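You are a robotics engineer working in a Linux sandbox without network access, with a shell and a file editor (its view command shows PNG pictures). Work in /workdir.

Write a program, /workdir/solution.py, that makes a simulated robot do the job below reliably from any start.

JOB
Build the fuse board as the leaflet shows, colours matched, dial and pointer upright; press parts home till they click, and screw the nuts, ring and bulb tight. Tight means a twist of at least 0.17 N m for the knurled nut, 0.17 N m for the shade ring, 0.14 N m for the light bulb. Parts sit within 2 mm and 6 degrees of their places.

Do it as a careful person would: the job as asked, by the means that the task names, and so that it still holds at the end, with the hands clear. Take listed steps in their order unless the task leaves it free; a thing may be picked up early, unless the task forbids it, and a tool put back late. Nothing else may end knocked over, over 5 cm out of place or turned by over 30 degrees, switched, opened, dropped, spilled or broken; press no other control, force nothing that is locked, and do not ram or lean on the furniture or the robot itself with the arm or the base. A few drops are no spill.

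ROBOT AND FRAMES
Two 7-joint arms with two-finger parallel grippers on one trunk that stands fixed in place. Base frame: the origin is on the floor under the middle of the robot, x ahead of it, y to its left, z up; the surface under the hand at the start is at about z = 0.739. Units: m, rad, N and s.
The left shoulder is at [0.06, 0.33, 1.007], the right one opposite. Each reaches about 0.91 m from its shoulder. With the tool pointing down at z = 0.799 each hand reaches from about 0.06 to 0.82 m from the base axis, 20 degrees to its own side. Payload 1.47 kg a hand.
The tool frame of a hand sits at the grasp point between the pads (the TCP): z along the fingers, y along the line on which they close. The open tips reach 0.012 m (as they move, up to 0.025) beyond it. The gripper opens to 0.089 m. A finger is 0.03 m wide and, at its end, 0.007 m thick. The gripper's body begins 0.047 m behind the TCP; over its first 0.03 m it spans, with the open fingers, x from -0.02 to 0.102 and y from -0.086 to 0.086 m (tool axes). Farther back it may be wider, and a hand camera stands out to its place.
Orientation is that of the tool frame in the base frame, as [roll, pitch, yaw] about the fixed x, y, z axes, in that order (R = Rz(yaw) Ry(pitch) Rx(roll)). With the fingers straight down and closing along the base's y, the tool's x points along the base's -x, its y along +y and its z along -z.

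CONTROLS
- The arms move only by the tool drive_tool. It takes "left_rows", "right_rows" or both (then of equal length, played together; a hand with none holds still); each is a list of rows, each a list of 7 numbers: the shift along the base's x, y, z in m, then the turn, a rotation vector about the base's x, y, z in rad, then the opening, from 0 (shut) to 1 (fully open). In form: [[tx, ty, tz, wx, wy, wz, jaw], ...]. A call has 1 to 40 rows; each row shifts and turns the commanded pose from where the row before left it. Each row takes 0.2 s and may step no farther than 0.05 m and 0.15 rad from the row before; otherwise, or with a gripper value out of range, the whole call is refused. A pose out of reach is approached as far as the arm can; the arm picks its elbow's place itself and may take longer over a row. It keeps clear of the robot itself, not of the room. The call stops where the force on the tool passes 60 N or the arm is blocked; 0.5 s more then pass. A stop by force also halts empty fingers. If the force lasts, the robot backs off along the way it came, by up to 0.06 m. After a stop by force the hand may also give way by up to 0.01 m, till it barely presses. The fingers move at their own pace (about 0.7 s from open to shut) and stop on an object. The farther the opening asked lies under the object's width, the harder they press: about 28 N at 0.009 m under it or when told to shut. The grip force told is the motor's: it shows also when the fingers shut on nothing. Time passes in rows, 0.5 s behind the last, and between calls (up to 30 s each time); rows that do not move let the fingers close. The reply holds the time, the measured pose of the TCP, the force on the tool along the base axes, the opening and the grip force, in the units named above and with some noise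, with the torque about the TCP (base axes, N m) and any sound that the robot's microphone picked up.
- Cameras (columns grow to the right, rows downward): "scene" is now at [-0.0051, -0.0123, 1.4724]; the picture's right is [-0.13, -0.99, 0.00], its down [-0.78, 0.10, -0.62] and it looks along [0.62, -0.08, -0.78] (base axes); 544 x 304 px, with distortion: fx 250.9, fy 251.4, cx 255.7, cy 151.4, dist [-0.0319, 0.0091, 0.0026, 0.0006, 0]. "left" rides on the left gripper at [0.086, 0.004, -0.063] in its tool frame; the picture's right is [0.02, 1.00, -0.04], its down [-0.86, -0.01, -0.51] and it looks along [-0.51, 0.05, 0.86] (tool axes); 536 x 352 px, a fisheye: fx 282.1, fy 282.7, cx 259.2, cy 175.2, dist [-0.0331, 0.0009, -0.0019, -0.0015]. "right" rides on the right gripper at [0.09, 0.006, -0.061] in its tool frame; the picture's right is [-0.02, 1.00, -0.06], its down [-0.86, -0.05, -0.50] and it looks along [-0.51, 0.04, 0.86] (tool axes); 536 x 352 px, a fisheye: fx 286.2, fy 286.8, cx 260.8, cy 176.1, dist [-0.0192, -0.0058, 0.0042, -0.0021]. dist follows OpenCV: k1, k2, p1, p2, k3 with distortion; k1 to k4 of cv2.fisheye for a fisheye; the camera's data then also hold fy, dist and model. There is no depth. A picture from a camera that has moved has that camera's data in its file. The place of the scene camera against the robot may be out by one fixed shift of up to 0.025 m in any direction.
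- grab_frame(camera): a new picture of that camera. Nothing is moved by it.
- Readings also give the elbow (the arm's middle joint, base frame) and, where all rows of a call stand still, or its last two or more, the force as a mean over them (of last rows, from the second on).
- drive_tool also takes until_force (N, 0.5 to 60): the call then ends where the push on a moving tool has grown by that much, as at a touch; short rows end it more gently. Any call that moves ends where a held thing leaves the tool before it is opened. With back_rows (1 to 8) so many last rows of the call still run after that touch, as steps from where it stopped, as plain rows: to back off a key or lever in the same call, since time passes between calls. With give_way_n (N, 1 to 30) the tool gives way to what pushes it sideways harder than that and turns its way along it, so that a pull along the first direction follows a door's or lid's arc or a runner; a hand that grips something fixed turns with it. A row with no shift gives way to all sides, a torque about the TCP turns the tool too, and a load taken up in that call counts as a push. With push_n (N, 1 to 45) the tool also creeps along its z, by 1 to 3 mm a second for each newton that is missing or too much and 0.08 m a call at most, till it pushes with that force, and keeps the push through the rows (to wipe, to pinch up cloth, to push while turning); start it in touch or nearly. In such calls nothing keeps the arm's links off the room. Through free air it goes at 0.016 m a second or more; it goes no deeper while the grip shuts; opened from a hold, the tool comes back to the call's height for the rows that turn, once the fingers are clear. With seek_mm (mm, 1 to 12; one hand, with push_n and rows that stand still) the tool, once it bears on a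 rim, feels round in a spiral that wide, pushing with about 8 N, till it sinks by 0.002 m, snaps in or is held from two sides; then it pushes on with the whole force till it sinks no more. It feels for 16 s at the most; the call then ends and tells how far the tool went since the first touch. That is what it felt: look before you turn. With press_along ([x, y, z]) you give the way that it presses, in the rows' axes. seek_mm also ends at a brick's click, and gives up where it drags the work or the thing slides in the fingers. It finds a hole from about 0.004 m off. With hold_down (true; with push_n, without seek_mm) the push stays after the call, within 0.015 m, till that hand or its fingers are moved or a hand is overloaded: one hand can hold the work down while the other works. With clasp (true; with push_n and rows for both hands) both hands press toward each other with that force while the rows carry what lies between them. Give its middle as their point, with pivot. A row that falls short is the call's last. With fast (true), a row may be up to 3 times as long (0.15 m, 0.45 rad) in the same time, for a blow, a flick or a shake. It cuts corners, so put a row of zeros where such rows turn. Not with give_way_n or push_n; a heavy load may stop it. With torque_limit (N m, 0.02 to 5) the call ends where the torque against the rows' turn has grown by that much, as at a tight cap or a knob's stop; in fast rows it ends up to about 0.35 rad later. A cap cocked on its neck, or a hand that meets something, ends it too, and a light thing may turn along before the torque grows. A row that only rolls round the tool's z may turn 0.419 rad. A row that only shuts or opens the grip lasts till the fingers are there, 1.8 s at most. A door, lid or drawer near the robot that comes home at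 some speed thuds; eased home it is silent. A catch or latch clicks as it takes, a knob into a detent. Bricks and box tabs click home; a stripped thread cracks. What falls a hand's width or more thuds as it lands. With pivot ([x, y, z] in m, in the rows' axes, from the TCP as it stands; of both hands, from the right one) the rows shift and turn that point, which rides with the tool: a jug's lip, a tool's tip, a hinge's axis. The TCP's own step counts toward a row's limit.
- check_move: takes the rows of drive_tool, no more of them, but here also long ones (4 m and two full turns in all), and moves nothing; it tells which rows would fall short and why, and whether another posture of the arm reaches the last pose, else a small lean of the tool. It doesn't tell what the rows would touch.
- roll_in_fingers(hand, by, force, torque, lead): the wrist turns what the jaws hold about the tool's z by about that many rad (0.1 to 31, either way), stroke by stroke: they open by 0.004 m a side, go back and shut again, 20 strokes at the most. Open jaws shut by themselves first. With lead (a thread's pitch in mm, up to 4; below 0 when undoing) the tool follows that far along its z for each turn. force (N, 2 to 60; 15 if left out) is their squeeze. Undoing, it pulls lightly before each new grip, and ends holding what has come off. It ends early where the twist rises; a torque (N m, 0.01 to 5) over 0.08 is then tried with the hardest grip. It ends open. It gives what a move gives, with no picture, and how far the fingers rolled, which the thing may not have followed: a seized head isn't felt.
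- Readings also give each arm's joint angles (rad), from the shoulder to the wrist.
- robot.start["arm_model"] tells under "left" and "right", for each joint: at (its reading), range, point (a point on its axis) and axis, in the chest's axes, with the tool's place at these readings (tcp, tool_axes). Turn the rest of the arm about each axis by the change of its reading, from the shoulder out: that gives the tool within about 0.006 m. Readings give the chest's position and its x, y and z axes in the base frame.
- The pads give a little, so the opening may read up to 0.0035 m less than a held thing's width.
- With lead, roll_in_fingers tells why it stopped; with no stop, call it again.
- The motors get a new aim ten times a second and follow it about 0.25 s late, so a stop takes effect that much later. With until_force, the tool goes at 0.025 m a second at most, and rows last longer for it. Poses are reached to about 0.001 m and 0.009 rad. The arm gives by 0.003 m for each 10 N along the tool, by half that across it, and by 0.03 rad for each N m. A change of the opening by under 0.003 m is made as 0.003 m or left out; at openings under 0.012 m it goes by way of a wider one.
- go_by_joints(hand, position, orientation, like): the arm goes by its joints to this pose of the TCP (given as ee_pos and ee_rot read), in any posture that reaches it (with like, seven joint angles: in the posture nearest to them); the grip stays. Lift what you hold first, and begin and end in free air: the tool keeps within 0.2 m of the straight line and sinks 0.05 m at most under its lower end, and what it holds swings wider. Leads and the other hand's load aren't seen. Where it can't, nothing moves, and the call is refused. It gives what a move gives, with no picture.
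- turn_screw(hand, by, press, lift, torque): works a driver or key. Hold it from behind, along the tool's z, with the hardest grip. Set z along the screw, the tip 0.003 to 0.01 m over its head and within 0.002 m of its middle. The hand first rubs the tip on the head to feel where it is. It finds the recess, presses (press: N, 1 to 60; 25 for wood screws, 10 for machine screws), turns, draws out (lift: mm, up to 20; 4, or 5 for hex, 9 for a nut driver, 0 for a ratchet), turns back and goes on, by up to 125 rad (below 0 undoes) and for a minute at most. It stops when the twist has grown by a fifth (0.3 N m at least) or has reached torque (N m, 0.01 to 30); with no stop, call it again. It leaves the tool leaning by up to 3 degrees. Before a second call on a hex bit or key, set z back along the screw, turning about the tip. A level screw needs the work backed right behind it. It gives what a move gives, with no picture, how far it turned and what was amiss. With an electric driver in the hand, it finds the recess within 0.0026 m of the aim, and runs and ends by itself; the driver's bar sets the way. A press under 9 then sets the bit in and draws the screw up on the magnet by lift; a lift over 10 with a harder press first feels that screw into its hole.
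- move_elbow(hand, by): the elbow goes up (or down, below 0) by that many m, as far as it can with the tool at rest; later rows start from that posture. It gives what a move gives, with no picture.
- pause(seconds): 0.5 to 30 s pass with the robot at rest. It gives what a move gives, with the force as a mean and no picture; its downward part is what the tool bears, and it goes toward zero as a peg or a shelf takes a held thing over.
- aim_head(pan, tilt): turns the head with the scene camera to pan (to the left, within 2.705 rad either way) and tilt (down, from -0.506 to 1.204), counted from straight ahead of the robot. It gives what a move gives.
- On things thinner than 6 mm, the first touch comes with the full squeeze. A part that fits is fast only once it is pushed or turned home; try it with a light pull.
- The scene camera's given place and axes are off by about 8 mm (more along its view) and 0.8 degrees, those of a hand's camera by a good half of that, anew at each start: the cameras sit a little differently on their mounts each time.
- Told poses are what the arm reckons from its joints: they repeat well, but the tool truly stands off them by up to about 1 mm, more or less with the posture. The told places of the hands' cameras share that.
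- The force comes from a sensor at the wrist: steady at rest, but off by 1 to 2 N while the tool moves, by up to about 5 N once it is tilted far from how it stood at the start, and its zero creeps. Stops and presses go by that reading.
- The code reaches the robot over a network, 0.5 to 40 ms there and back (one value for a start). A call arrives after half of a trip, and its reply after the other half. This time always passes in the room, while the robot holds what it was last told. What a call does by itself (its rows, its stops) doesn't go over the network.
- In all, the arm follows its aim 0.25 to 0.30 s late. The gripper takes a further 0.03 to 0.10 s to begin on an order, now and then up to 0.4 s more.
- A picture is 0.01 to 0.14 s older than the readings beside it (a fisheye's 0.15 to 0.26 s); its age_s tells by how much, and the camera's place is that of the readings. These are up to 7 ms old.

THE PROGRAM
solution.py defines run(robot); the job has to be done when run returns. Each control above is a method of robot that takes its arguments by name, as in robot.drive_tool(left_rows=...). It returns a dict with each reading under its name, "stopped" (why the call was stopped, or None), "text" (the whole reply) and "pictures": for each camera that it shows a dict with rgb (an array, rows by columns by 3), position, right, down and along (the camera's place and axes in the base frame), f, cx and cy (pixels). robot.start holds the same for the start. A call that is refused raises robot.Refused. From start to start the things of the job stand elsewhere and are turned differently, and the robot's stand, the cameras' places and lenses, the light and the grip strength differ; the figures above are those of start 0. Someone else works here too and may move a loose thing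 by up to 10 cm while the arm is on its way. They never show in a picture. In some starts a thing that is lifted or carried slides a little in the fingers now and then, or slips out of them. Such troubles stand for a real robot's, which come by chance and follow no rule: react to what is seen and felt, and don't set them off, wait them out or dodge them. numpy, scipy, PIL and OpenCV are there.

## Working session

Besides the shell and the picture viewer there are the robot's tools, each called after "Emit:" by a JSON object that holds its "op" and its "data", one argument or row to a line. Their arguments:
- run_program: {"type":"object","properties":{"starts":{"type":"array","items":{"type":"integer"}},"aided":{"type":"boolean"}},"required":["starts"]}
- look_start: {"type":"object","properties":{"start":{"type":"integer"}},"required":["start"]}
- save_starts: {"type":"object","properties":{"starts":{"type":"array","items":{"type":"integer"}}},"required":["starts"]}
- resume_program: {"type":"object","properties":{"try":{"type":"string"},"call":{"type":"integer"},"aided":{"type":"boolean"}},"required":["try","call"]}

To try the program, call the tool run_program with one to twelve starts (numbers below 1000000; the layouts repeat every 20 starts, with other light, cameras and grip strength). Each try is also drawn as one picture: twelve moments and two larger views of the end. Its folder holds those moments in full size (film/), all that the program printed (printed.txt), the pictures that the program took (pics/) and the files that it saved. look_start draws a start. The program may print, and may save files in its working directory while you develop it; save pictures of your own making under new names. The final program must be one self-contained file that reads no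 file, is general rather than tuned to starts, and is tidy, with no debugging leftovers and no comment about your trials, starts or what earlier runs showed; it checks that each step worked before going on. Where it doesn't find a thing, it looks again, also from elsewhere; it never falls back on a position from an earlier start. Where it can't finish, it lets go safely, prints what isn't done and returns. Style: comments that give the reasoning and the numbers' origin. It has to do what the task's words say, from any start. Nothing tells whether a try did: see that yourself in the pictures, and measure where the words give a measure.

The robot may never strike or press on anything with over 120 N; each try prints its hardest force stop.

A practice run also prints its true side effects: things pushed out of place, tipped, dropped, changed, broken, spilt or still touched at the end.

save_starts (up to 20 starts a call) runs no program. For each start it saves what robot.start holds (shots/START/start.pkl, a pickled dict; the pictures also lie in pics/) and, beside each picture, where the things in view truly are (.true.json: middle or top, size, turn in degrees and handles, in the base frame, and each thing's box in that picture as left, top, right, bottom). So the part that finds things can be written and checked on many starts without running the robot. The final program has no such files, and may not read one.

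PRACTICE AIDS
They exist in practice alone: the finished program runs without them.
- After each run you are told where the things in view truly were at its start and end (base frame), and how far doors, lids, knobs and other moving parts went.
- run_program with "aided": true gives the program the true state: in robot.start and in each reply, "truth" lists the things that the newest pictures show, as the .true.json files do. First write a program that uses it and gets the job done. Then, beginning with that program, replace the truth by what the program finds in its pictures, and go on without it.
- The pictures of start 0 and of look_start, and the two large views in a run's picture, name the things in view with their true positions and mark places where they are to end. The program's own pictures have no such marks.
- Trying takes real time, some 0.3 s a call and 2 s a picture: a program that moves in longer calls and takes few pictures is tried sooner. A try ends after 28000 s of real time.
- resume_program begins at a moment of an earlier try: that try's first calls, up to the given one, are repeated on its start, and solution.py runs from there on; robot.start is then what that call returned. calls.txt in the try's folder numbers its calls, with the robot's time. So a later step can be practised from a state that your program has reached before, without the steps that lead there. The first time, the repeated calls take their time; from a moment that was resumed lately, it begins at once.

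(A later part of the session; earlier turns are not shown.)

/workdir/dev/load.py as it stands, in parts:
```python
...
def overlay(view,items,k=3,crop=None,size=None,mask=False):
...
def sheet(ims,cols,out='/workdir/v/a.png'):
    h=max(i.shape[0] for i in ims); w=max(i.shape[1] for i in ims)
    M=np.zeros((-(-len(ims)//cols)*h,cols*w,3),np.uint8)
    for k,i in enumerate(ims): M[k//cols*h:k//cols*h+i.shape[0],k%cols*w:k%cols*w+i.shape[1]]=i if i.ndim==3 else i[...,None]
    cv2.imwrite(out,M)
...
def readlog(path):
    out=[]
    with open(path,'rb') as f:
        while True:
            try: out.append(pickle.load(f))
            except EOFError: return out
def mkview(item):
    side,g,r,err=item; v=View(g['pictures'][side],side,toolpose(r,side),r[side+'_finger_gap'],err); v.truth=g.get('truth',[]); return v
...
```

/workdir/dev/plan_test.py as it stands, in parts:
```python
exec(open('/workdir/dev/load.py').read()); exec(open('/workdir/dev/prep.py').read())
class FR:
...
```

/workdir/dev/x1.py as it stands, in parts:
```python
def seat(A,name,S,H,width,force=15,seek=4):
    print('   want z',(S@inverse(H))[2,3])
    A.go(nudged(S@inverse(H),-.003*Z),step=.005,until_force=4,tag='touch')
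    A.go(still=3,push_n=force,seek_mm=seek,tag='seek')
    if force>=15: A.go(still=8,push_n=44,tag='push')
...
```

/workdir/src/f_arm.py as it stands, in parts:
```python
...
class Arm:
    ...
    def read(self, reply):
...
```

```bash
cd /workdir && cat > dev/lg.sh <<'E'
# lg.sh run_start : the sayings only
grep -v '^$' /workdir/runs/$1/printed.txt | grep -vE '^ *[0-9]+\.[0-9] [lr] |picture [0-9]' | sed 's/^ *//' | cut -c1-210
E
bash dev/lg.sh 010_start13 | grep -vE "^(found|plan|in hand|drift|confirm|board moved|set down)"; grep -E "roll_|real" runs/010_start13/printed.txt | tail -22 | grep -E "roll_"; grep real runs/010_start13/printed.txt | tail -1
```

```text
board [0.4435 0.1471 0.7355] 0.9535656809016517 [np.float64(0.85), np.float64(0.84), np.float64(0.77), np.float64(0.71), np.float64(0.85), np.float64(0.7), np.float64(0.58), np.float64(0.58), np.float64(0.74), 
colours ('blue', 'red', 'yellow')
===== cable bush None
cable bush: the grip missed; trying again
===== cable bush None
cable bush: it was not where it had been; trying again
===== cable bush None
insert left 7.9 of 11.0
PRESS cable bush touch 0.6 end -0.6 True [-0.5 -0.2 30.8]
fastened cable bush 0.89 TRUE-est(tool) [-0.6  1.   0.9] tilt 0 yaw -100.0/-2
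===== cable bush None
insert left 8.8 of 11.0
PRESS cable bush touch 8.1 end -0.6 True [ 2.4  2.4 38.1]
fastened cable bush 0.93 TRUE-est(tool) [-0.6  0.3  0.9] tilt 0 yaw 12.0/-2
===== pilot lamp blue
===== pilot lamp blue
insert left 17.8 of 20.0
PRESS pilot lamp touch 2.6 end 1.3 True [-1.4 -0.2 13.1]
fastened pilot lamp 0.81 TRUE-est(tool) [-0.3  0.6 -0.4] tilt 0 yaw -30.0/-1
===== pilot lamp yellow
===== pilot lamp yellow
insert left 3.1 of 20.0
PRESS pilot lamp touch 2.5 end 1.3 True [ 0.3 -0.5 11.5]
fastened pilot lamp 0.87 TRUE-est(tool) [ 0.4  0.7 -0.4] tilt 0 yaw 79.0/-1
===== pilot lamp red
===== pilot lamp red
insert left 17.9 of 20.0
PRESS pilot lamp touch 2.1 end 0.8 True [ 0.9  1.2 12.3]
fastened pilot lamp 0.88 TRUE-est(tool) [ 0.8 -0.7 -0.4] tilt 0 yaw 128.0/-1
===== selector knob None
insert left 2.2 of 11.0
PRESS selector knob touch 2.0 end 0.2 True [-2.4  1.1 36.5]
fastened selector knob 0.79 TRUE-est(tool) [-0.6 -1.4  0.2] tilt 0 yaw -1.0/-1
===== voltmeter None
insert left 2.6 of 19.1
PRESS voltmeter touch 1.4 end 0.1 True [-1.   0.   7.6]
fastened voltmeter 0.85 TRUE-est(tool) [ 1.  -0.1  0.4] tilt 0 yaw -2.0/-1
===== fuse base blue
insert left 5.4 of 9.5
PRESS fuse base touch 10.9 end 10.7 False [-1.3  0.2 49.6]
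fastened fuse base 0.58 TRUE-est(tool) [  6.8  -0.7 -10. ] tilt 0 yaw 179.0/-2
===== fuse base red
insert left 1.3 of 9.5
PRESS fuse base touch 1.1 end -0.3 True [ 1.4  0.7 21.7]
fastened fuse base 0.78 TRUE-est(tool) [ 1.  -0.1  0.1] tilt 0 yaw -1.0/-1
===== fuse base yellow
insert left 1.5 of 9.5
PRESS fuse base touch 1.7 end 0.5 True [ 1.8  0.3 20.9]
fastened fuse base 0.73 TRUE-est(tool) [-0.5  0.5  0.1] tilt 0 yaw -2.0/-1
===== fuse carrier red
===== fuse carrier blue
insert left 25.3 of 15.3
after seek left 14.6 of 15.3
fuse carrier: it did not go in; trying again
===== fuse carrier blue
insert left 12.8 of 15.3
PRESS fuse carrier touch 11.9 end 2.0 True [ 0.3  2.6 17.9]
fastened fuse carrier 0.57 TRUE-est(tool) [-0.   0.3 -2.1] tilt 2 yaw 179.0/-2
===== fuse carrier yellow
===== fuse carrier yellow
insert left 15.8 of 15.3
after seek left 11.7 of 15.3
PRESS fuse carrier touch 7.9 end 8.2 False [-2.3 -1.3  6.3]
fastened fuse carrier 0.59 TRUE-est(tool) [-0.2  0.6 -7.2] tilt 6 yaw 179.0/-1
===== fuse carrier red
===== fuse carrier red
insert left 12.3 of 15.3
PRESS fuse carrier touch 11.2 end 1.4 True [ 1.4  3.3 16.3]
fastened fuse carrier 0.56 TRUE-est(tool) [ 0.1 -0.2 -1.1] tilt 2 yaw -2.0/-1
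===== neutral block None
insert left 11.0 of 27.7
PRESS neutral block touch -0.3 end 0.1 False [-1.3  0.3  2.4]
fastened neutral block 0.77 TRUE-est(tool) [-0.2  0.4  0.3] tilt 0 yaw -2.0/-2
===== brass link None
insert left 0.1 of 10.5
PRESS brass link touch 0.6 end -0.0 False [ 0.3 -1.  47.2]
fastened brass link 0.79 TRUE-est(tool) [ 0.8 -0.2  0.4] tilt 0 yaw -1.0/-1
===== knurled nut None
knurled nut: it slipped out of the fingers; trying again
===== knurled nut None
===== knurled nut None
insert left 6.7 of 8.0
after seek left 6.6 of 8.0
knurled nut: it did not go in; trying again
===== knurled nut None
insert left 6.4 of 8.0
after seek left 5.7 of 8.0
SCREW knurled nut from 5.7 went 4.4
fastened knurled nut 0.42 
===== knurled nut None
knurled nut: no way to take the knurled nut; trying again
===== knurled nut None
knurled nut: no way to take the knurled nut; trying again
===== knurled nut None
knurled nut: no way to take the knurled nut; trying again
===== knurled nut None
knurled nut: no way to take the knurled nut; trying again
===== knurled nut None
knurled nut: no way to take the knurled nut; trying again
===== knurled nut None
knurled nut: no way to take the knurled nut; trying again
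===== knurled nut None
knurled nut: no way to take the knurled nut; trying again
===== knurled nut None
knurled nut: no way to take the knurled nut; trying again
===== knurled nut None
knurled nut: no way to take the knurled nut; trying again
===== knurled nut None
knurled nut: no way to take the knurled nut; trying again
===== knurled nut None
knurled nut: no way to take the knurled nut; trying again
===== knurled nut None
knurled nut: no way to take the knurled nut; trying again
Stopped: the knurled nut could not be fitted.
Not done: knurled nut, lamp holder, shade ring, light bulb
1200.7 l roll_ by=31 force=15 torque=0.22 lead=1.25 [553.3, 136.6, 830.0] F [0.4, -0.5, 0.9] g35.5  fingers rolled: 15.882 strokes: 6
    picture 115 real 1333 cpu 41
```

View /workdir/runs/010_start13/film.png

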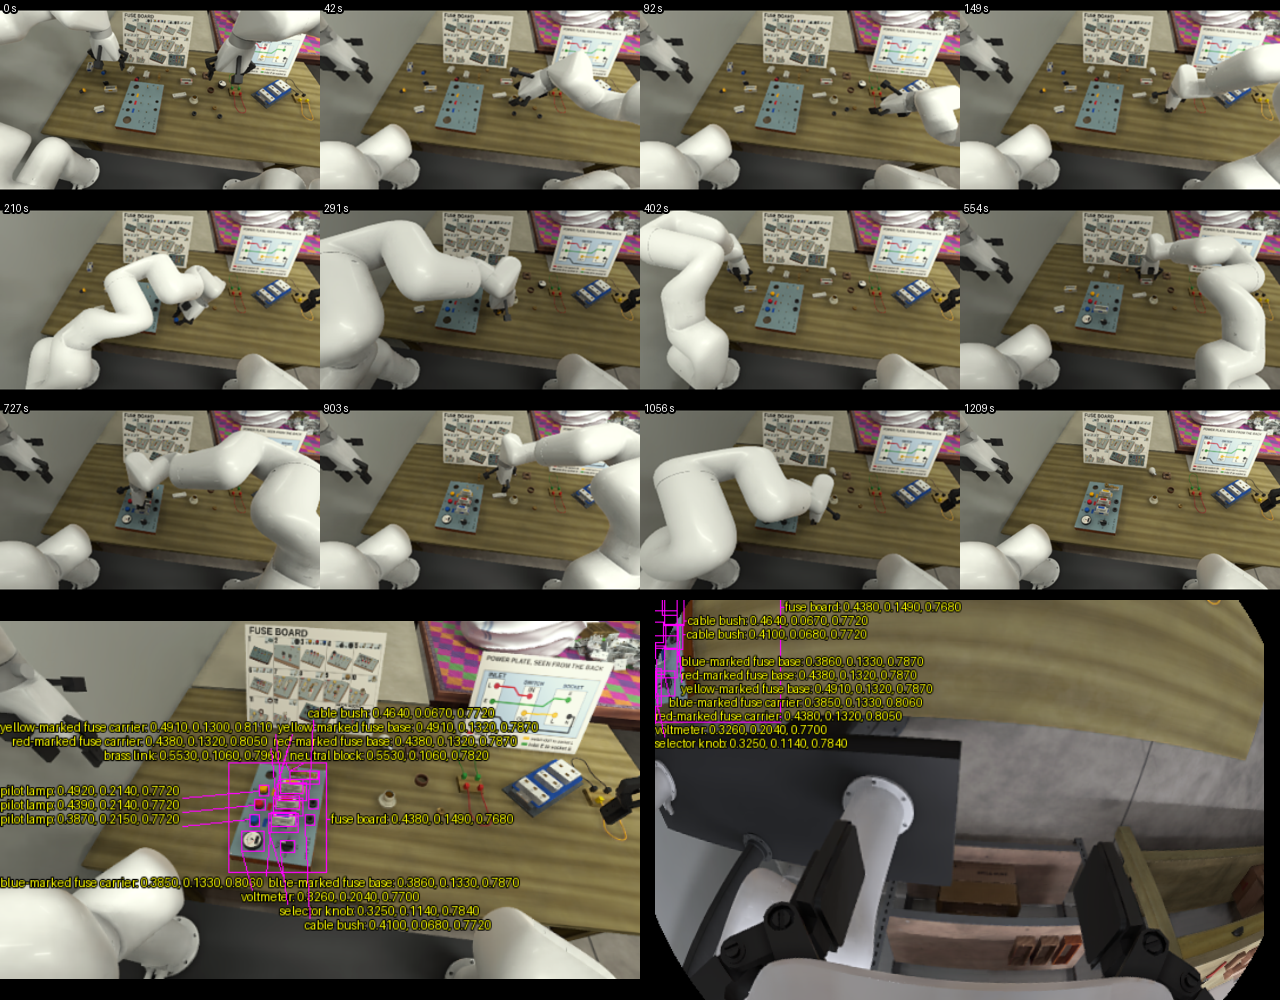

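```bash
cd /workdir && grep -v '^$' runs/010_start13/printed.txt | awk '/===== cable bush/{n++} n>=1' | grep -v picture | sed 's/until_force=4/uf/; s/, / /g' | head -62 | cut -c1-200
```

```text
    ===== cable bush None
    plan 0.45 right lean 0>0 w25.4 o37.4 1 [0.4682 0.0645 0.8008]
  73.8 r go_by [434.9 -290.5 853.2] F [-0.1 0.0 0.0] g88.7 
  74.6 r drive d=[0.0 0.0 0.0] [434.6 -290.8 853.7] F [0.1 0.2 -0.2] g88.7 
    confirm cable bush None 0.85 [0.85 0.85 0.99] rivals [('0.85' 0) ('0.67' 179) ('0.65' 70)] moved [0.2 0. ] TRUE-est(tool) [ 0.1 -0.3  0.7] tilt 0 yaw 29.0/143
    plan 0.40 right lean 0>0 w25.4 o37.4 1 [0.4682 0.0645 0.8008]
  76.2 r drive d=[0.4 0.5 -0.1] [435.6 -289.6 853.9] F [-0.2 0.0 -0.1] g36.7 
  79.3 r drive uf d=[-0.6 -0.7 -60.3] [435.0 -291.2 793.3] F [0.3 0.3 0.1] g36.7 
  81.9 r drive uf d=[-0.0 0.9 -19.7] [435.3 -290.4 773.8] F [-0.1 0.4 -0.1] g36.7 
  83.1 r drive d=[0.0 0.0 0.0] [435.3 -290.4 773.8] F [-0.2 0.2 -0.2] g0.0 
  84.3 r drive d=[0.0 0.0 0.0] [435.3 -290.4 773.8] F [-0.1 0.2 -0.1] g36.7 
cable bush: the grip missed; trying again
  85.7 r drive d=[0.0 0.0 80.0] [434.9 -290.6 853.8] F [0.3 0.5 -0.3] g36.7 
  86.8 r drive d=[0.0 0.0 0.0] [435.0 -290.6 853.9] F [0.2 0.4 -0.2] g88.5 
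    ===== cable bush None
    plan 0.43 right lean 0>0 w25.4 o37.4 1 [0.4682 0.0645 0.8008]
  88.3 r go_by [434.9 -290.4 853.8] F [-0.2 0.1 -0.1] g88.7 
  89.1 r drive d=[0.0 0.0 0.0] [435.0 -290.4 853.8] F [-0.2 0.3 -0.5] g88.7 
    confirm cable bush None 0.05 [0.   0.09 1.  ] rivals [] moved [-0.5  0.3] TRUE-est(tool) [ 70.8 -30.4   0.5] tilt 0 yaw 22.0/143
  90.4 r drive d=[0.0 0.0 51.7] [434.5 -290.4 905.0] F [0.1 0.4 0.1] g88.5 
  92.4 r go_by [414.0 -321.2 894.8] F [0.0 0.4 -0.4] g88.7 
  93.2 r drive d=[0.0 0.0 0.0] [414.1 -320.7 894.7] F [-0.1 0.4 -0.1] g88.7 
  94.9 r go_by [405.2 -345.4 887.0] F [0.0 0.4 -0.1] g88.7 
  95.7 r drive d=[0.0 0.0 0.0] [405.2 -345.3 887.0] F [0.0 0.3 -0.4] g88.7 
    found cable bush None [ 0.4706 -0.2215  0.7355] 0.86 tilt 0
cable bush: it was not where it had been; trying again
    ===== cable bush None
    plan 0.48 right lean 0>0 w25.4 o37.4 1 [0.4682 0.0645 0.8008]
  99.8 r go_by [433.2 -148.6 853.6] F [-0.3 0.4 -0.1] g88.5 
 100.6 r drive d=[0.0 0.0 0.0] [433.0 -148.9 853.8] F [-0.2 0.0 -0.2] g88.7 
    confirm cable bush None 0.83 [0.83 0.84 1.  ] rivals [('0.83' 0) ('0.63' 179) ('0.61' 70)] moved [-0.1 -0. ] TRUE-est(tool) [-0.1 -0.1  0.7] tilt 0 yaw -72.0/100
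    plan 0.48 right lean 0>0 w25.4 o37.4 1 [0.4682 0.0645 0.8008]
 102.6 r drive d=[-0.1 0.0 -0.2] [433.0 -148.9 853.6] F [-0.4 -0.1 -0.3] g37.2 
 105.6 r drive uf d=[-0.1 0.0 -60.0] [433.2 -148.6 793.5] F [-0.4 0.3 -0.1] g37.2 
 108.2 r drive uf d=[-0.3 -0.3 -19.9] [433.1 -148.7 773.7] F [0.0 0.3 0.0] g37.2 
 109.1 r drive d=[0.0 0.0 0.0] [433.0 -148.8 773.6] F [-0.2 0.6 0.2] g25.5 
 109.9 r drive d=[0.0 0.0 0.0] [433.0 -148.8 773.7] F [-0.2 0.4 0.1] g25.5 
    in hand [0.67 0.67] [-0.8  0.3  1.5] [-0.8  0.3  1.5] [-1.0 -1.1] TRUE-est(tool) [-0.1 -0.2 -0.3] tilt 0 yaw -72.0/130
 111.3 r drive d=[0.0 0.0 79.9] [432.7 -149.4 853.5] F [-0.2 0.2 0.2] g25.5 
 113.2 r go_by [468.5 64.8 880.8] F [-0.3 0.2 -0.2] g25.5 
 113.9 r drive d=[0.0 0.0 0.0] [468.6 64.3 881.0] F [-0.4 0.1 -0.1] g25.5 
    in hand [0.73 0.73] [-0.  -0.3  0.5] [ 0.1 -0.3  0.4] [-0.2 -0.6] TRUE-est(tool) [ 0.5  0.1 -1.5] tilt 0 yaw -99.0/104
    drift px 0.9
    board moved [-1.3  0.1] -0.06 agree 0.80
 115.1 r drive d=[-1.8 0.2 -50.1] [465.9 64.6 830.2] F [-0.5 0.8 -0.1] g25.5 
 115.9 r drive d=[0.9 -0.1 0.7] [467.0 64.5 830.8] F [-0.1 0.6 -0.2] g25.5 
 117.1 r drive uf d=[-0.2 -0.0 -15.0] [467.2 64.9 816.2] F [-0.3 0.3 0.0] g25.5 
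 118.9 r drive uf d=[-0.4 -0.4 -15.3] [467.1 64.2 808.8] F [0.6 0.1 -0.8] g25.5 stopped in row 6 (right hand): FORCE
    insert left 7.9 of 11.0
 119.8 r drive d=[0.0 0.0 0.0] [466.8 64.5 809.3] F [-0.4 0.2 -0.3] g31.5 
 121.2 r drive d=[0.0 0.0 71.6] [466.5 64.1 881.9] F [-0.2 0.3 -0.3] g31.5 
 122.4 r drive d=[0.2 0.4 0.0] [466.7 64.3 881.4] F [0.0 0.4 -0.1] g0.0 
 125.6 r drive uf d=[0.0 0.2 -62.1] [466.5 64.2 818.6] F [-0.2 0.3 -0.2] g0.0 
 128.0 r drive uf d=[0.2 0.3 -14.2] [467.1 64.8 808.0] F [-0.2 0.5 0.4] g0.0 stopped in row 8 (right hand): FORCE
 129.2 r drive d=[-1.9 -1.9 -6.0] [466.6 64.4 807.9] F [0.0 0.9 7.7] g0.0 
 130.3 r drive d=[-1.8 -1.7 -6.0] [466.6 64.4 807.8] F [-0.3 -0.1 16.3] g0.0 
 131.5 r drive d=[-2.0 -2.2 -6.0] [466.4 64.2 807.4] F [-0.3 0.6 24.0] g0.0 
 132.7 r drive d=[-2.0 -1.8 -6.0] [466.3 64.2 806.8] F [-0.5 -0.2 30.8] g0.0  heard: snap
    PRESS cable bush touch 0.6 end -0.6 True [-0.5 -0.2 30.8]
 133.6 r drive d=[7.8 7.6 24.0] [466.3 64.6 807.5] F [-0.1 0.3 -0.2] g0.0 
 135.0 r drive d=[0.0 0.0 74.4] [466.6 64.2 882.7] F [0.1 0.4 -0.5] g0.0 
 136.4 r drive d=[0.0 0.0 0.0] [466.5 64.2 882.4] F [-0.3 0.3 -0.2] g88.7 
```

```bash
cd /workdir && bash dev/lg.sh 010_start9 | grep -vE "^(found|plan|in hand|drift|confirm|board|set down|=====)" | uniq -c | cut -c5-
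```

```text
  1 colours ('blue', 'yellow', 'red')
  1 insert left 9.5 of 12.2
  1 PRESS cable bush touch 1.0 end 0.1 True [ 1.9  1.3 43. ]
  1 fastened cable bush 0.95 TRUE-est(tool) [-0.   0.9  0.2] tilt 0 yaw -21.0/-93
  1 insert left 1.1 of 12.2
  1 PRESS cable bush touch 1.3 end -0.2 True [ 2.5  1.4 34.3]
  1 fastened cable bush 0.95 TRUE-est(tool) [0.6 1.  0.2] tilt 0 yaw 159.0/-93
  1 insert left 2.3 of 22.2
  1 PRESS pilot lamp touch 2.3 end 1.1 True [ 4.5 -1.6 23.6]
  1 fastened pilot lamp 0.79 TRUE-est(tool) [ 1.2 -0.5 -1.3] tilt 0 yaw -149.0/-93
  1 insert left 2.5 of 22.2
  1 PRESS pilot lamp touch 2.7 end 1.4 True [ 3.7  0.8 23. ]
  1 fastened pilot lamp 0.82 TRUE-est(tool) [-0.2 -1.1 -1.3] tilt 0 yaw 144.0/-93
  1 insert left 19.3 of 22.2
  1 PRESS pilot lamp touch 2.5 end 1.5 True [ 2.2 -1.8 31.1]
  1 fastened pilot lamp 0.80 TRUE-est(tool) [-0.2 -0.8 -1.3] tilt 0 yaw -67.0/-93
  1 insert left 1.8 of 12.2
  1 PRESS selector knob touch 2.2 end 1.1 True [ 1.5  1.1 23.2]
  1 fastened selector knob 0.78 TRUE-est(tool) [ 1.   1.1 -0.2] tilt 0 yaw -94.0/-93
  1 insert left 1.2 of 21.2
  1 PRESS voltmeter touch 2.2 end 0.5 True [ 0.2 -2.3 26.8]
  1 fastened voltmeter 0.87 TRUE-est(tool) [-0.1  0.3  0.5] tilt 0 yaw -94.0/-93
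  1 insert left 8.6 of 10.6
  1 after seek left 1.6 of 10.6
  1 PRESS fuse base touch 1.2 end -0.2 True [-1.2 -1.4 20.8]
  1 fastened fuse base 0.72 TRUE-est(tool) [-0.6 -0.1 -0. ] tilt 0 yaw 87.0/-93
  1 insert left 1.7 of 10.6
  1 PRESS fuse base touch 1.0 end -3.2 True [ 2.9  7.4 18.2]
  1 fastened fuse base 0.80 TRUE-est(tool) [-0.7  0.1 -0. ] tilt 0 yaw 86.0/-93
  1 insert left 8.9 of 10.6
  1 after seek left 1.3 of 10.6
  1 PRESS fuse base touch 1.3 end -2.8 True [ 2.1  6.9 18.7]
  1 fastened fuse base 0.78 TRUE-est(tool) [-0.4  0.2 -0. ] tilt 0 yaw -93.0/-93
  1 fuse carrier: the fingers met something; trying again
  1 fuse carrier: it was not where it had been; trying again
  1 fuse carrier: it slipped out of the fingers; trying again
  9 fuse carrier: go_by_joints was refused: it found no way there; nothing moved; trying again
  1 Stopped: the fuse carrier could not be fitted.
  1 Not done: fuse carrier, fuse carrier, fuse carrier, neutral block, brass link, knurled nut, knurled nut, lamp holder, shade ring, light bulb
```

```bash
cd /workdir && cat > dev/cx.sh <<'E'
# cx.sh run pattern before after [nth]
grep -v '^$' /workdir/runs/$1/printed.txt | sed 's/until_force=4/uf/; s/, / /g; s/ real .*//; s/stopped in row \([0-9]*\) ([a-z]* hand):/row\1/; s/d=\[0.0 0.0 0.0\]//; s/^ *//' > /tmp/cx.txt
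n=$(grep -nE "$2" /tmp/cx.txt | sed -n "${5:-1}p" | cut -d: -f1); sed -n "$((n-$3)),$((n+$4))p" /tmp/cx.txt | cut -c1-230; echo ---
E
bash dev/cx.sh 010_start13 "PRESS fuse base" 24 0;  bash dev/cx.sh 010_start13 "PRESS fuse carrier" 30 0 2; bash dev/cx.sh 010_start13 "PRESS neutral" 7 0; bash dev/cx.sh 010_start13 "nut: it slipped" 20 0; bash dev/cx.sh 010_start9 "refused" 32 0
```

```text
picture 57
in hand [0.7  0.68] [ 0.   0.  -0.3] [-0.1  0.   2.3] [-0.0 1.3] TRUE-est(tool) [-0.7 -0.6 -0. ] tilt 0 yaw 104.0/104
510.5 l drive d=[0.0 0.0 79.9] [714.2 575.2 854.8] F [0.0 0.3 0.0] g30.5 
512.8 l go_by [590.6 253.6 1181.2] F [0.6 -0.1 0.2] g30.5 
515.5 l go_by [388.8 130.7 892.8] F [0.0 0.3 0.2] g30.5 
517.0 l drive  [388.9 130.8 892.8] F [-0.1 0.4 0.1] g30.5 
picture 58
in hand [0.44 0.58] [-1.   0.2  0.9] [-6.4 -0.6  9.2] [0.9 0.8] TRUE-est(tool) [0.5 0.  4.6] tilt 0 yaw 179.0/179
drift px 6.2
board moved [ 1.4 -0.1] -0.01 agree 0.84
518.2 l drive d=[2.5 7.6 -41.2] [392.0 139.0 850.7] F [-0.2 0.3 0.1] g30.5 
519.2 l drive d=[-0.6 -0.6 0.9] [390.8 138.2 852.6] F [-0.1 -0.1 0.3] g30.5 
520.0 l drive d=[0.6 0.2 -1.0] [392.0 138.5 851.3] F [0.0 0.3 0.2] g30.5 
521.4 l drive uf d=[-0.6 -0.1 -16.2] [391.3 138.6 835.2] F [0.0 0.1 0.2] g30.5 
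523.2 l drive uf d=[0.1 -0.2 -13.6] [391.3 138.0 827.0] F [0.1 0.4 1.1] g30.5 row6 FORCE
insert left 5.4 of 9.5
524.2 l drive  [391.3 138.0 827.0] F [0.2 0.2 1.1] g36.7 
525.6 l drive d=[0.0 0.0 74.6] [391.7 138.5 901.7] F [0.0 0.1 1.0] g36.7 
526.9 l drive d=[-1.0 -7.1 0.0] [390.4 131.8 901.6] F [0.1 0.3 1.0] g18.0 
530.6 l drive uf d=[0.3 -0.4 -66.7] [390.5 131.5 836.4] F [0.0 0.2 1.7] g18.0 row14 FORCE
531.8 l drive d=[-2.3 1.4 -6.0] [390.2 131.5 836.3] F [-0.2 -2.3 13.3] g18.0 
532.9 l drive d=[-2.4 0.1 -6.0] [390.0 131.4 836.1] F [-0.9 -0.8 25.8] g18.5 
535.4 l drive d=[-2.8 0.9 -6.0] [389.3 131.5 835.5] F [-1.7 -0.8 37.6] g23.2 
537.1 l drive d=[-3.0 0.8 -5.6] [388.0 131.5 836.2] F [-1.3 0.2 49.6] g15.5 
PRESS fuse base touch 10.9 end 10.7 False [-1.3  0.2 49.6]
---
picture 83
in hand [0.51 0.5 ] [-1.2  0.   2.1] [-3.7 -0.2  4.4] [0.4 -1.5] TRUE-est(tool) [-0.3 -0.2  0.2] tilt 0 yaw -121.0/59
795.0 r drive d=[0.0 0.0 78.9] [385.3 -66.4 863.8] F [-0.4 0.6 -0.5] g17.3 
798.0 r go_by [494.4 127.4 914.1] F [-0.8 0.6 -0.4] g17.3 
798.8 r drive  [494.5 127.6 914.2] F [-0.8 0.7 -0.1] g17.3 
picture 84
in hand [0.42 0.52] [-0.9  0.   0.9] [-0.1 -0.1  0.2] [-1.9 -8.5] TRUE-est(tool) [2.1 0.4 3. ] tilt 1 yaw 179.0/-1
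drift px 4.9
board moved [0.3 0.1] 0.04 agree 0.79
800.8 r drive d=[0.2 -4.5 -49.3] [493.5 124.2 864.1] F [-0.7 0.5 -0.1] g17.3 
801.5 r drive d=[1.2 -1.1 0.8] [495.0 122.9 865.1] F [-0.6 0.6 -0.2] g17.3 
803.1 r drive d=[-0.3 0.2 -0.2] [496.1 123.1 865.7] F [-0.5 0.5 -0.3] g17.3 
804.3 r drive uf d=[-1.4 -0.0 -11.5] [494.5 122.7 853.9] F [-0.6 0.7 -0.2] g17.3 
805.8 r drive uf d=[0.2 0.4 -19.0] [494.6 123.0 850.7] F [-1.4 0.7 0.8] g17.3 row5 FORCE
insert left 15.8 of 15.3
812.7 r drive push_n=8 seek_mm=3 press_along=[0 0 -1]  [495.1 120.7 846.6] F [-1.0 0.3 1.3] g17.3 row1 it sank and bears again or is held from two sides the right tool went since the first touch: [0.0003 -0.0029 -0.0041]
813.8 r drive uf d=[-0.4 2.4 -11.7] [495.0 120.7 846.6] F [-0.5 0.8 0.8] g17.3 row3 FORCE
after seek left 11.7 of 15.3
814.8 r drive  [495.0 120.7 846.5] F [-0.8 0.5 0.4] g23.2 
816.1 r drive d=[0.0 0.0 68.4] [495.3 121.0 915.8] F [-0.5 0.4 0.1] g23.2 
817.5 r drive d=[-0.2 17.7 0.0] [495.2 138.1 914.9] F [-0.7 0.5 0.5] g0.0 
820.2 r drive uf d=[-0.1 0.6 -50.7] [494.9 139.4 864.2] F [-0.7 0.4 0.3] g0.0 
822.3 r drive uf d=[0.2 -0.7 -18.7] [495.2 139.3 856.4] F [-0.9 -0.3 1.2] g0.0 row8 FORCE
823.5 r drive d=[-1.8 -2.0 -6.0] [494.5 138.7 856.3] F [0.2 2.2 7.2] g0.0 
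824.6 r drive d=[-1.3 -0.7 -6.0] [494.4 138.7 856.2] F [-1.0 -0.2 14.9] g0.0 
825.8 r drive d=[-1.9 -1.9 -6.0] [494.3 138.6 856.2] F [-2.4 -0.1 21.9] g0.0 
827.0 r drive d=[-2.6 -1.9 -6.0] [493.9 138.5 856.4] F [0.1 0.9 27.5] g0.0 
828.2 r drive d=[-1.3 -1.4 -6.0] [493.7 138.4 856.3] F [-1.7 -0.6 34.4] g0.0 
829.4 r drive d=[-2.2 -2.1 -6.0] [493.3 138.3 856.1] F [0.9 2.2 40.4] g0.0 
830.9 r drive d=[-0.3 -0.0 -3.9] [493.8 137.9 856.7] F [-2.3 -1.3 6.3] g0.0 row2 the arm was blocked
PRESS fuse carrier touch 7.9 end 8.2 False [-2.3 -1.3  6.3]
---
933.2 r drive d=[-2.0 -1.8 -6.0] [555.6 101.9 814.8] F [0.1 0.8 7.1] g0.0 
934.3 r drive d=[-1.5 -1.4 -6.0] [555.5 101.8 814.7] F [-1.3 0.1 14.3] g0.0 
935.5 r drive d=[-2.2 -1.8 -6.0] [555.3 101.7 814.8] F [1.1 2.3 20.3] g0.0 
936.7 r drive d=[-1.0 -0.7 -6.0] [555.2 101.7 814.7] F [-1.0 -0.2 28.2] g0.0 
937.9 r drive d=[-2.0 -1.9 -6.0] [555.1 101.5 814.8] F [-1.3 0.3 34.8] g0.0 
939.1 r drive d=[-2.2 -1.7 -6.0] [555.0 101.5 814.8] F [-0.5 0.8 41.4] g0.0 
940.5 r drive d=[-0.9 -0.6 -3.2] [555.3 101.3 815.2] F [-1.3 0.3 2.4] g0.0 row2 the arm was blocked
PRESS neutral block touch -0.3 end 0.1 False [-1.3  0.3  2.4]
---
picture 101
confirm knurled nut None 0.72 [0.8  0.65 1.  ] rivals [('0.72' 0) ('0.63' 90) ('0.61' 179)] moved [0.2 0.6] 
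plan 0.56 right lean 0>0 w23.4 o35.4 1 [0.5565 0.0717 0.8287]
999.9 r drive d=[0.2 0.4 -0.5] [488.9 -268.3 850.5] F [-0.9 0.0 0.7] g35.5 
1002.9 r drive uf d=[0.2 0.3 -59.6] [488.8 -268.3 790.3] F [-1.1 -0.2 0.7] g35.5 
1005.5 r drive uf d=[0.3 0.3 -19.4] [488.8 -268.5 771.5] F [-0.6 0.3 0.6] g35.5 
1006.4 r drive  [488.8 -268.4 771.6] F [-0.8 0.4 1.0] g24.0 
1007.2 r drive  [488.8 -268.5 771.6] F [-1.0 0.2 1.1] g24.0 
picture 102
in hand [0.8 0.8] [-2.6  0.2  2.8] [-2.6  0.2  2.8] [-0.3 -0.3] 
1008.6 r drive d=[0.0 0.0 79.3] [488.9 -268.7 850.7] F [-1.1 0.3 0.8] g0.0 row4 the held thing left the tool
1009.9 r drive d=[0.0 0.0 54.8] [489.0 -268.8 906.1] F [-0.7 0.3 0.4] g0.0 
1011.2 r drive  [489.2 -268.7 906.0] F [-0.7 0.5 0.5] g88.7 
1013.7 r go_by [468.5 -300.7 894.6] F [-0.5 0.5 0.4] g88.7 
1014.4 r drive  [468.8 -300.2 895.1] F [-0.5 0.2 0.6] g88.7 
picture 103
1015.9 r go_by [438.1 -304.8 886.2] F [-0.9 0.4 0.5] g88.7 
1016.6 r drive  [438.4 -304.6 886.2] F [-0.9 0.3 1.0] g88.7 
picture 104
found knurled nut None [ 0.5099 -0.3039  0.7355] 0.74 tilt 180
knurled nut: it slipped out of the fingers; trying again
---
766.2 r drive uf d=[-0.2 -0.3 -73.8] [315.9 87.3 776.3] F [0.1 0.0 -1.2] g66.8 
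768.0 r drive uf d=[0.1 0.3 -10.6] [315.9 88.1 769.8] F [0.4 -0.4 -0.5] g66.8 row6 FORCE
set down at 0.1
769.0 r drive  [315.9 88.1 769.8] F [0.5 -0.3 -0.3] g79.2 
770.4 r drive d=[0.0 0.0 79.9] [315.7 88.3 849.4] F [0.5 -0.3 -0.4] g79.2 
===== fuse carrier blue
plan 2.41 right lean -38>53 w66.6 o78.6 None [0.3043 0.0926 0.7689]
771.5 r drive  [315.8 88.4 849.3] F [0.7 -0.3 -0.5] g88.7 
773.6 r go_by [321.0 78.3 849.7] F [-0.8 -0.6 -0.6] g88.7 
774.4 r drive  [321.0 78.5 849.8] F [-0.7 -0.4 -0.8] g88.7 
picture 82
confirm fuse carrier blue 0.79 [0.95 0.73 0.93] rivals [('0.60' 90) ('0.58' 102) ('0.57' 76)] moved [-0.2  1.1] TRUE-est(tool) [ 1.4 -0.  -0.4] tilt 90 yaw -60.0/-71
plan 2.65 right lean -38>53 w66.6 o78.6 None [0.3043 0.0926 0.7689]
775.5 r drive d=[0.1 1.2 -0.0] [321.2 79.4 849.8] F [-0.5 -0.4 -0.8] g78.9 
778.6 r drive uf d=[-0.1 0.3 -60.0] [321.9 79.8 790.1] F [-0.5 -0.3 -0.7] g78.9 
781.4 r drive uf d=[-0.8 -0.1 -20.3] [320.5 79.9 770.5] F [-1.2 -0.4 -0.6] g78.9 
783.2 r drive  [320.6 79.9 770.6] F [-1.0 -0.2 -0.7] g66.8 
783.9 r drive  [320.6 79.9 770.6] F [-0.8 -0.3 -1.0] g66.8 
picture 83
in hand [0.64 0.66] [0.1 0.  0.5] [-0.1  0.1  0.7] [0.5 0.8] TRUE-est(tool) [ 2.1  0.2 -0.9] tilt 90 yaw -62.0/77
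785.3 r drive d=[0.0 0.0 79.2] [320.2 79.8 849.4] F [-0.8 -0.2 -1.9] g66.8 
787.2 r go_by DQ=[-0.13 0.0 0.13 0.0 -0.01 -0.0 0.01] [231.1 32.8 909.4] F [0.0 0.0 -1.6] g66.8 
789.2 r go_by [321.1 80.1 849.9] F [-0.6 -0.2 -1.8] g66.8 
790.0 r drive  [320.9 80.0 849.9] F [-0.9 -0.3 -1.7] g66.8 
picture 84
in hand [0.68 0.65] [ 0.  -0.1 -0. ] [-0.3 -0.   0.2] [0.2 -0.1] TRUE-est(tool) [ 0.7 -0.  -1.3] tilt 90 yaw 113.0/-61
drift px 0.3
793.6 r drive uf d=[0.2 -0.3 -73.4] [320.9 80.1 776.6] F [-0.8 -0.3 -1.7] g66.8 
795.4 r drive uf d=[0.2 -0.4 -10.1] [320.8 80.0 770.1] F [-1.1 -0.2 -0.4] g66.8 row6 FORCE
set down at -0.4
796.4 r drive  [320.8 80.0 770.1] F [-0.9 -0.2 -0.8] g79.2 
798.0 r drive d=[0.0 0.0 80.4] [320.7 79.0 851.1] F [-0.6 -0.5 -0.9] g79.2 
fuse carrier: go_by_joints was refused: it found no way there; nothing moved; trying again
---
```

```bash
cd /workdir && cat > dev/pics.py <<'E'
exec(open('/workdir/dev/load.py').read())
# pics.py scale cols run:n,n,n ...
ims=[]
for a in sys.argv[3:]:
    run,ns=a.split(':'); L=readlog(f'/workdir/runs/{run}/log.pkl')
    for n in map(int,ns.split(',')):
        im=overlay(mkview(L[n]),[],k=float(sys.argv[1])); cv2.putText(im,str(n),(3,14),0,.5,(0,255,0),1); ims.append(im)
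sheet(ims,int(sys.argv[2]))
E
python3 dev/pics.py 0.9 3 010_start13:57,58,102,83,84,104 010_start9:82,83,84; bash dev/cx.sh 010_start9 "met something" 8 0;  bash dev/cx.sh 010_start9 "slipped" 22 -9; tail -12 runs/010_start9/calls.txt | cut -c1-300
```

```text
659.5 r go_by [394.5 87.4 849.5] F [0.4 0.1 0.2] g88.7 
661.1 r drive  [393.5 88.5 849.4] F [0.3 -0.1 0.3] g88.7 
picture 68
confirm fuse carrier red 0.69 [0.86 0.7  0.84] rivals [('0.67' 90) ('0.53' 76) ('0.47' 102)] moved [-1.1  0.1] TRUE-est(tool) [-0.2  1.2  0.8] tilt 90 yaw 86.0/86
plan 2.35 right lean -38>53 w66.6 o78.6 None [0.3607 0.1299 0.7689]
662.3 r drive d=[-1.2 -0.3 0.4] [392.5 88.5 849.8] F [0.3 0.1 -0.1] g78.9 
665.5 r drive uf d=[-0.2 -0.3 -60.0] [392.1 87.7 790.4] F [0.2 0.1 0.1] g78.9 
667.2 r drive uf d=[0.2 0.5 -20.6] [392.3 87.8 784.0] F [0.6 0.1 1.3] g78.9 row6 FORCE
fuse carrier: the fingers met something; trying again
---
720.2 r drive  [321.2 -35.8 849.4] F [-0.1 -0.1 -0.4] g88.7 
picture 75
confirm fuse carrier yellow 0.76 [0.88 0.75 0.9 ] rivals [('0.76' 90) ('0.52' 76) ('0.52' 102)] moved [0.  0.7] TRUE-est(tool) [0.3 0.6 0.3] tilt 90 yaw 60.0/52
plan 2.48 right lean -38>53 w66.6 o78.6 None [ 0.3022 -0.0425  0.7689]
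721.9 r drive d=[-0.0 0.6 0.4] [321.4 -35.2 850.5] F [0.1 -0.1 -0.1] g78.9 
725.0 r drive uf d=[-0.2 -0.0 -60.7] [321.2 -35.5 789.2] F [0.0 -0.3 -0.2] g78.9 
727.6 r drive uf d=[-0.0 0.3 -19.4] [321.2 -35.5 769.8] F [-0.4 -0.4 -0.1] g78.9 
729.1 r drive  [321.2 -35.5 769.9] F [-0.1 -0.2 0.0] g66.8 
729.9 r drive  [321.2 -35.5 769.9] F [-0.1 -0.1 -0.1] g66.8 
picture 76
in hand [0.65 0.66] [0.3 0.  0.4] [-0.5 -0.4  1.6] [1.5 0.1] TRUE-est(tool) [0.4 0.4 0.4] tilt 90 yaw 148.0/-49
731.3 r drive d=[0.0 0.0 79.9] [321.1 -35.4 850.1] F [0.3 0.0 -0.6] g42.8 row4 the held thing left the tool
735.0 r go_by DQ=[-0.11 0.0 0.11 0.0 0.0 -0.01 0.0] [302.1 -42.7 848.3] F [0.2 0.9 0.8] g0.0 
736.4 r drive d=[0.0 0.0 62.4] [302.0 -43.2 911.3] F [-0.2 0.9 1.0] g0.0 
---
714 1010.2 s drive_tool
715 1012.1 s go_by_joints
716 1014.0 s go_by_joints
717 1014.7 s drive_tool
718 1014.7 s grab_frame
719 1018.5 s drive_tool
720 1020.2 s drive_tool
721 1021.2 s drive_tool
722 1022.7 s drive_tool
723 1023.9 s drive_tool
724 1024.9 s drive_tool
725 1027.8 s go_by_joints
```

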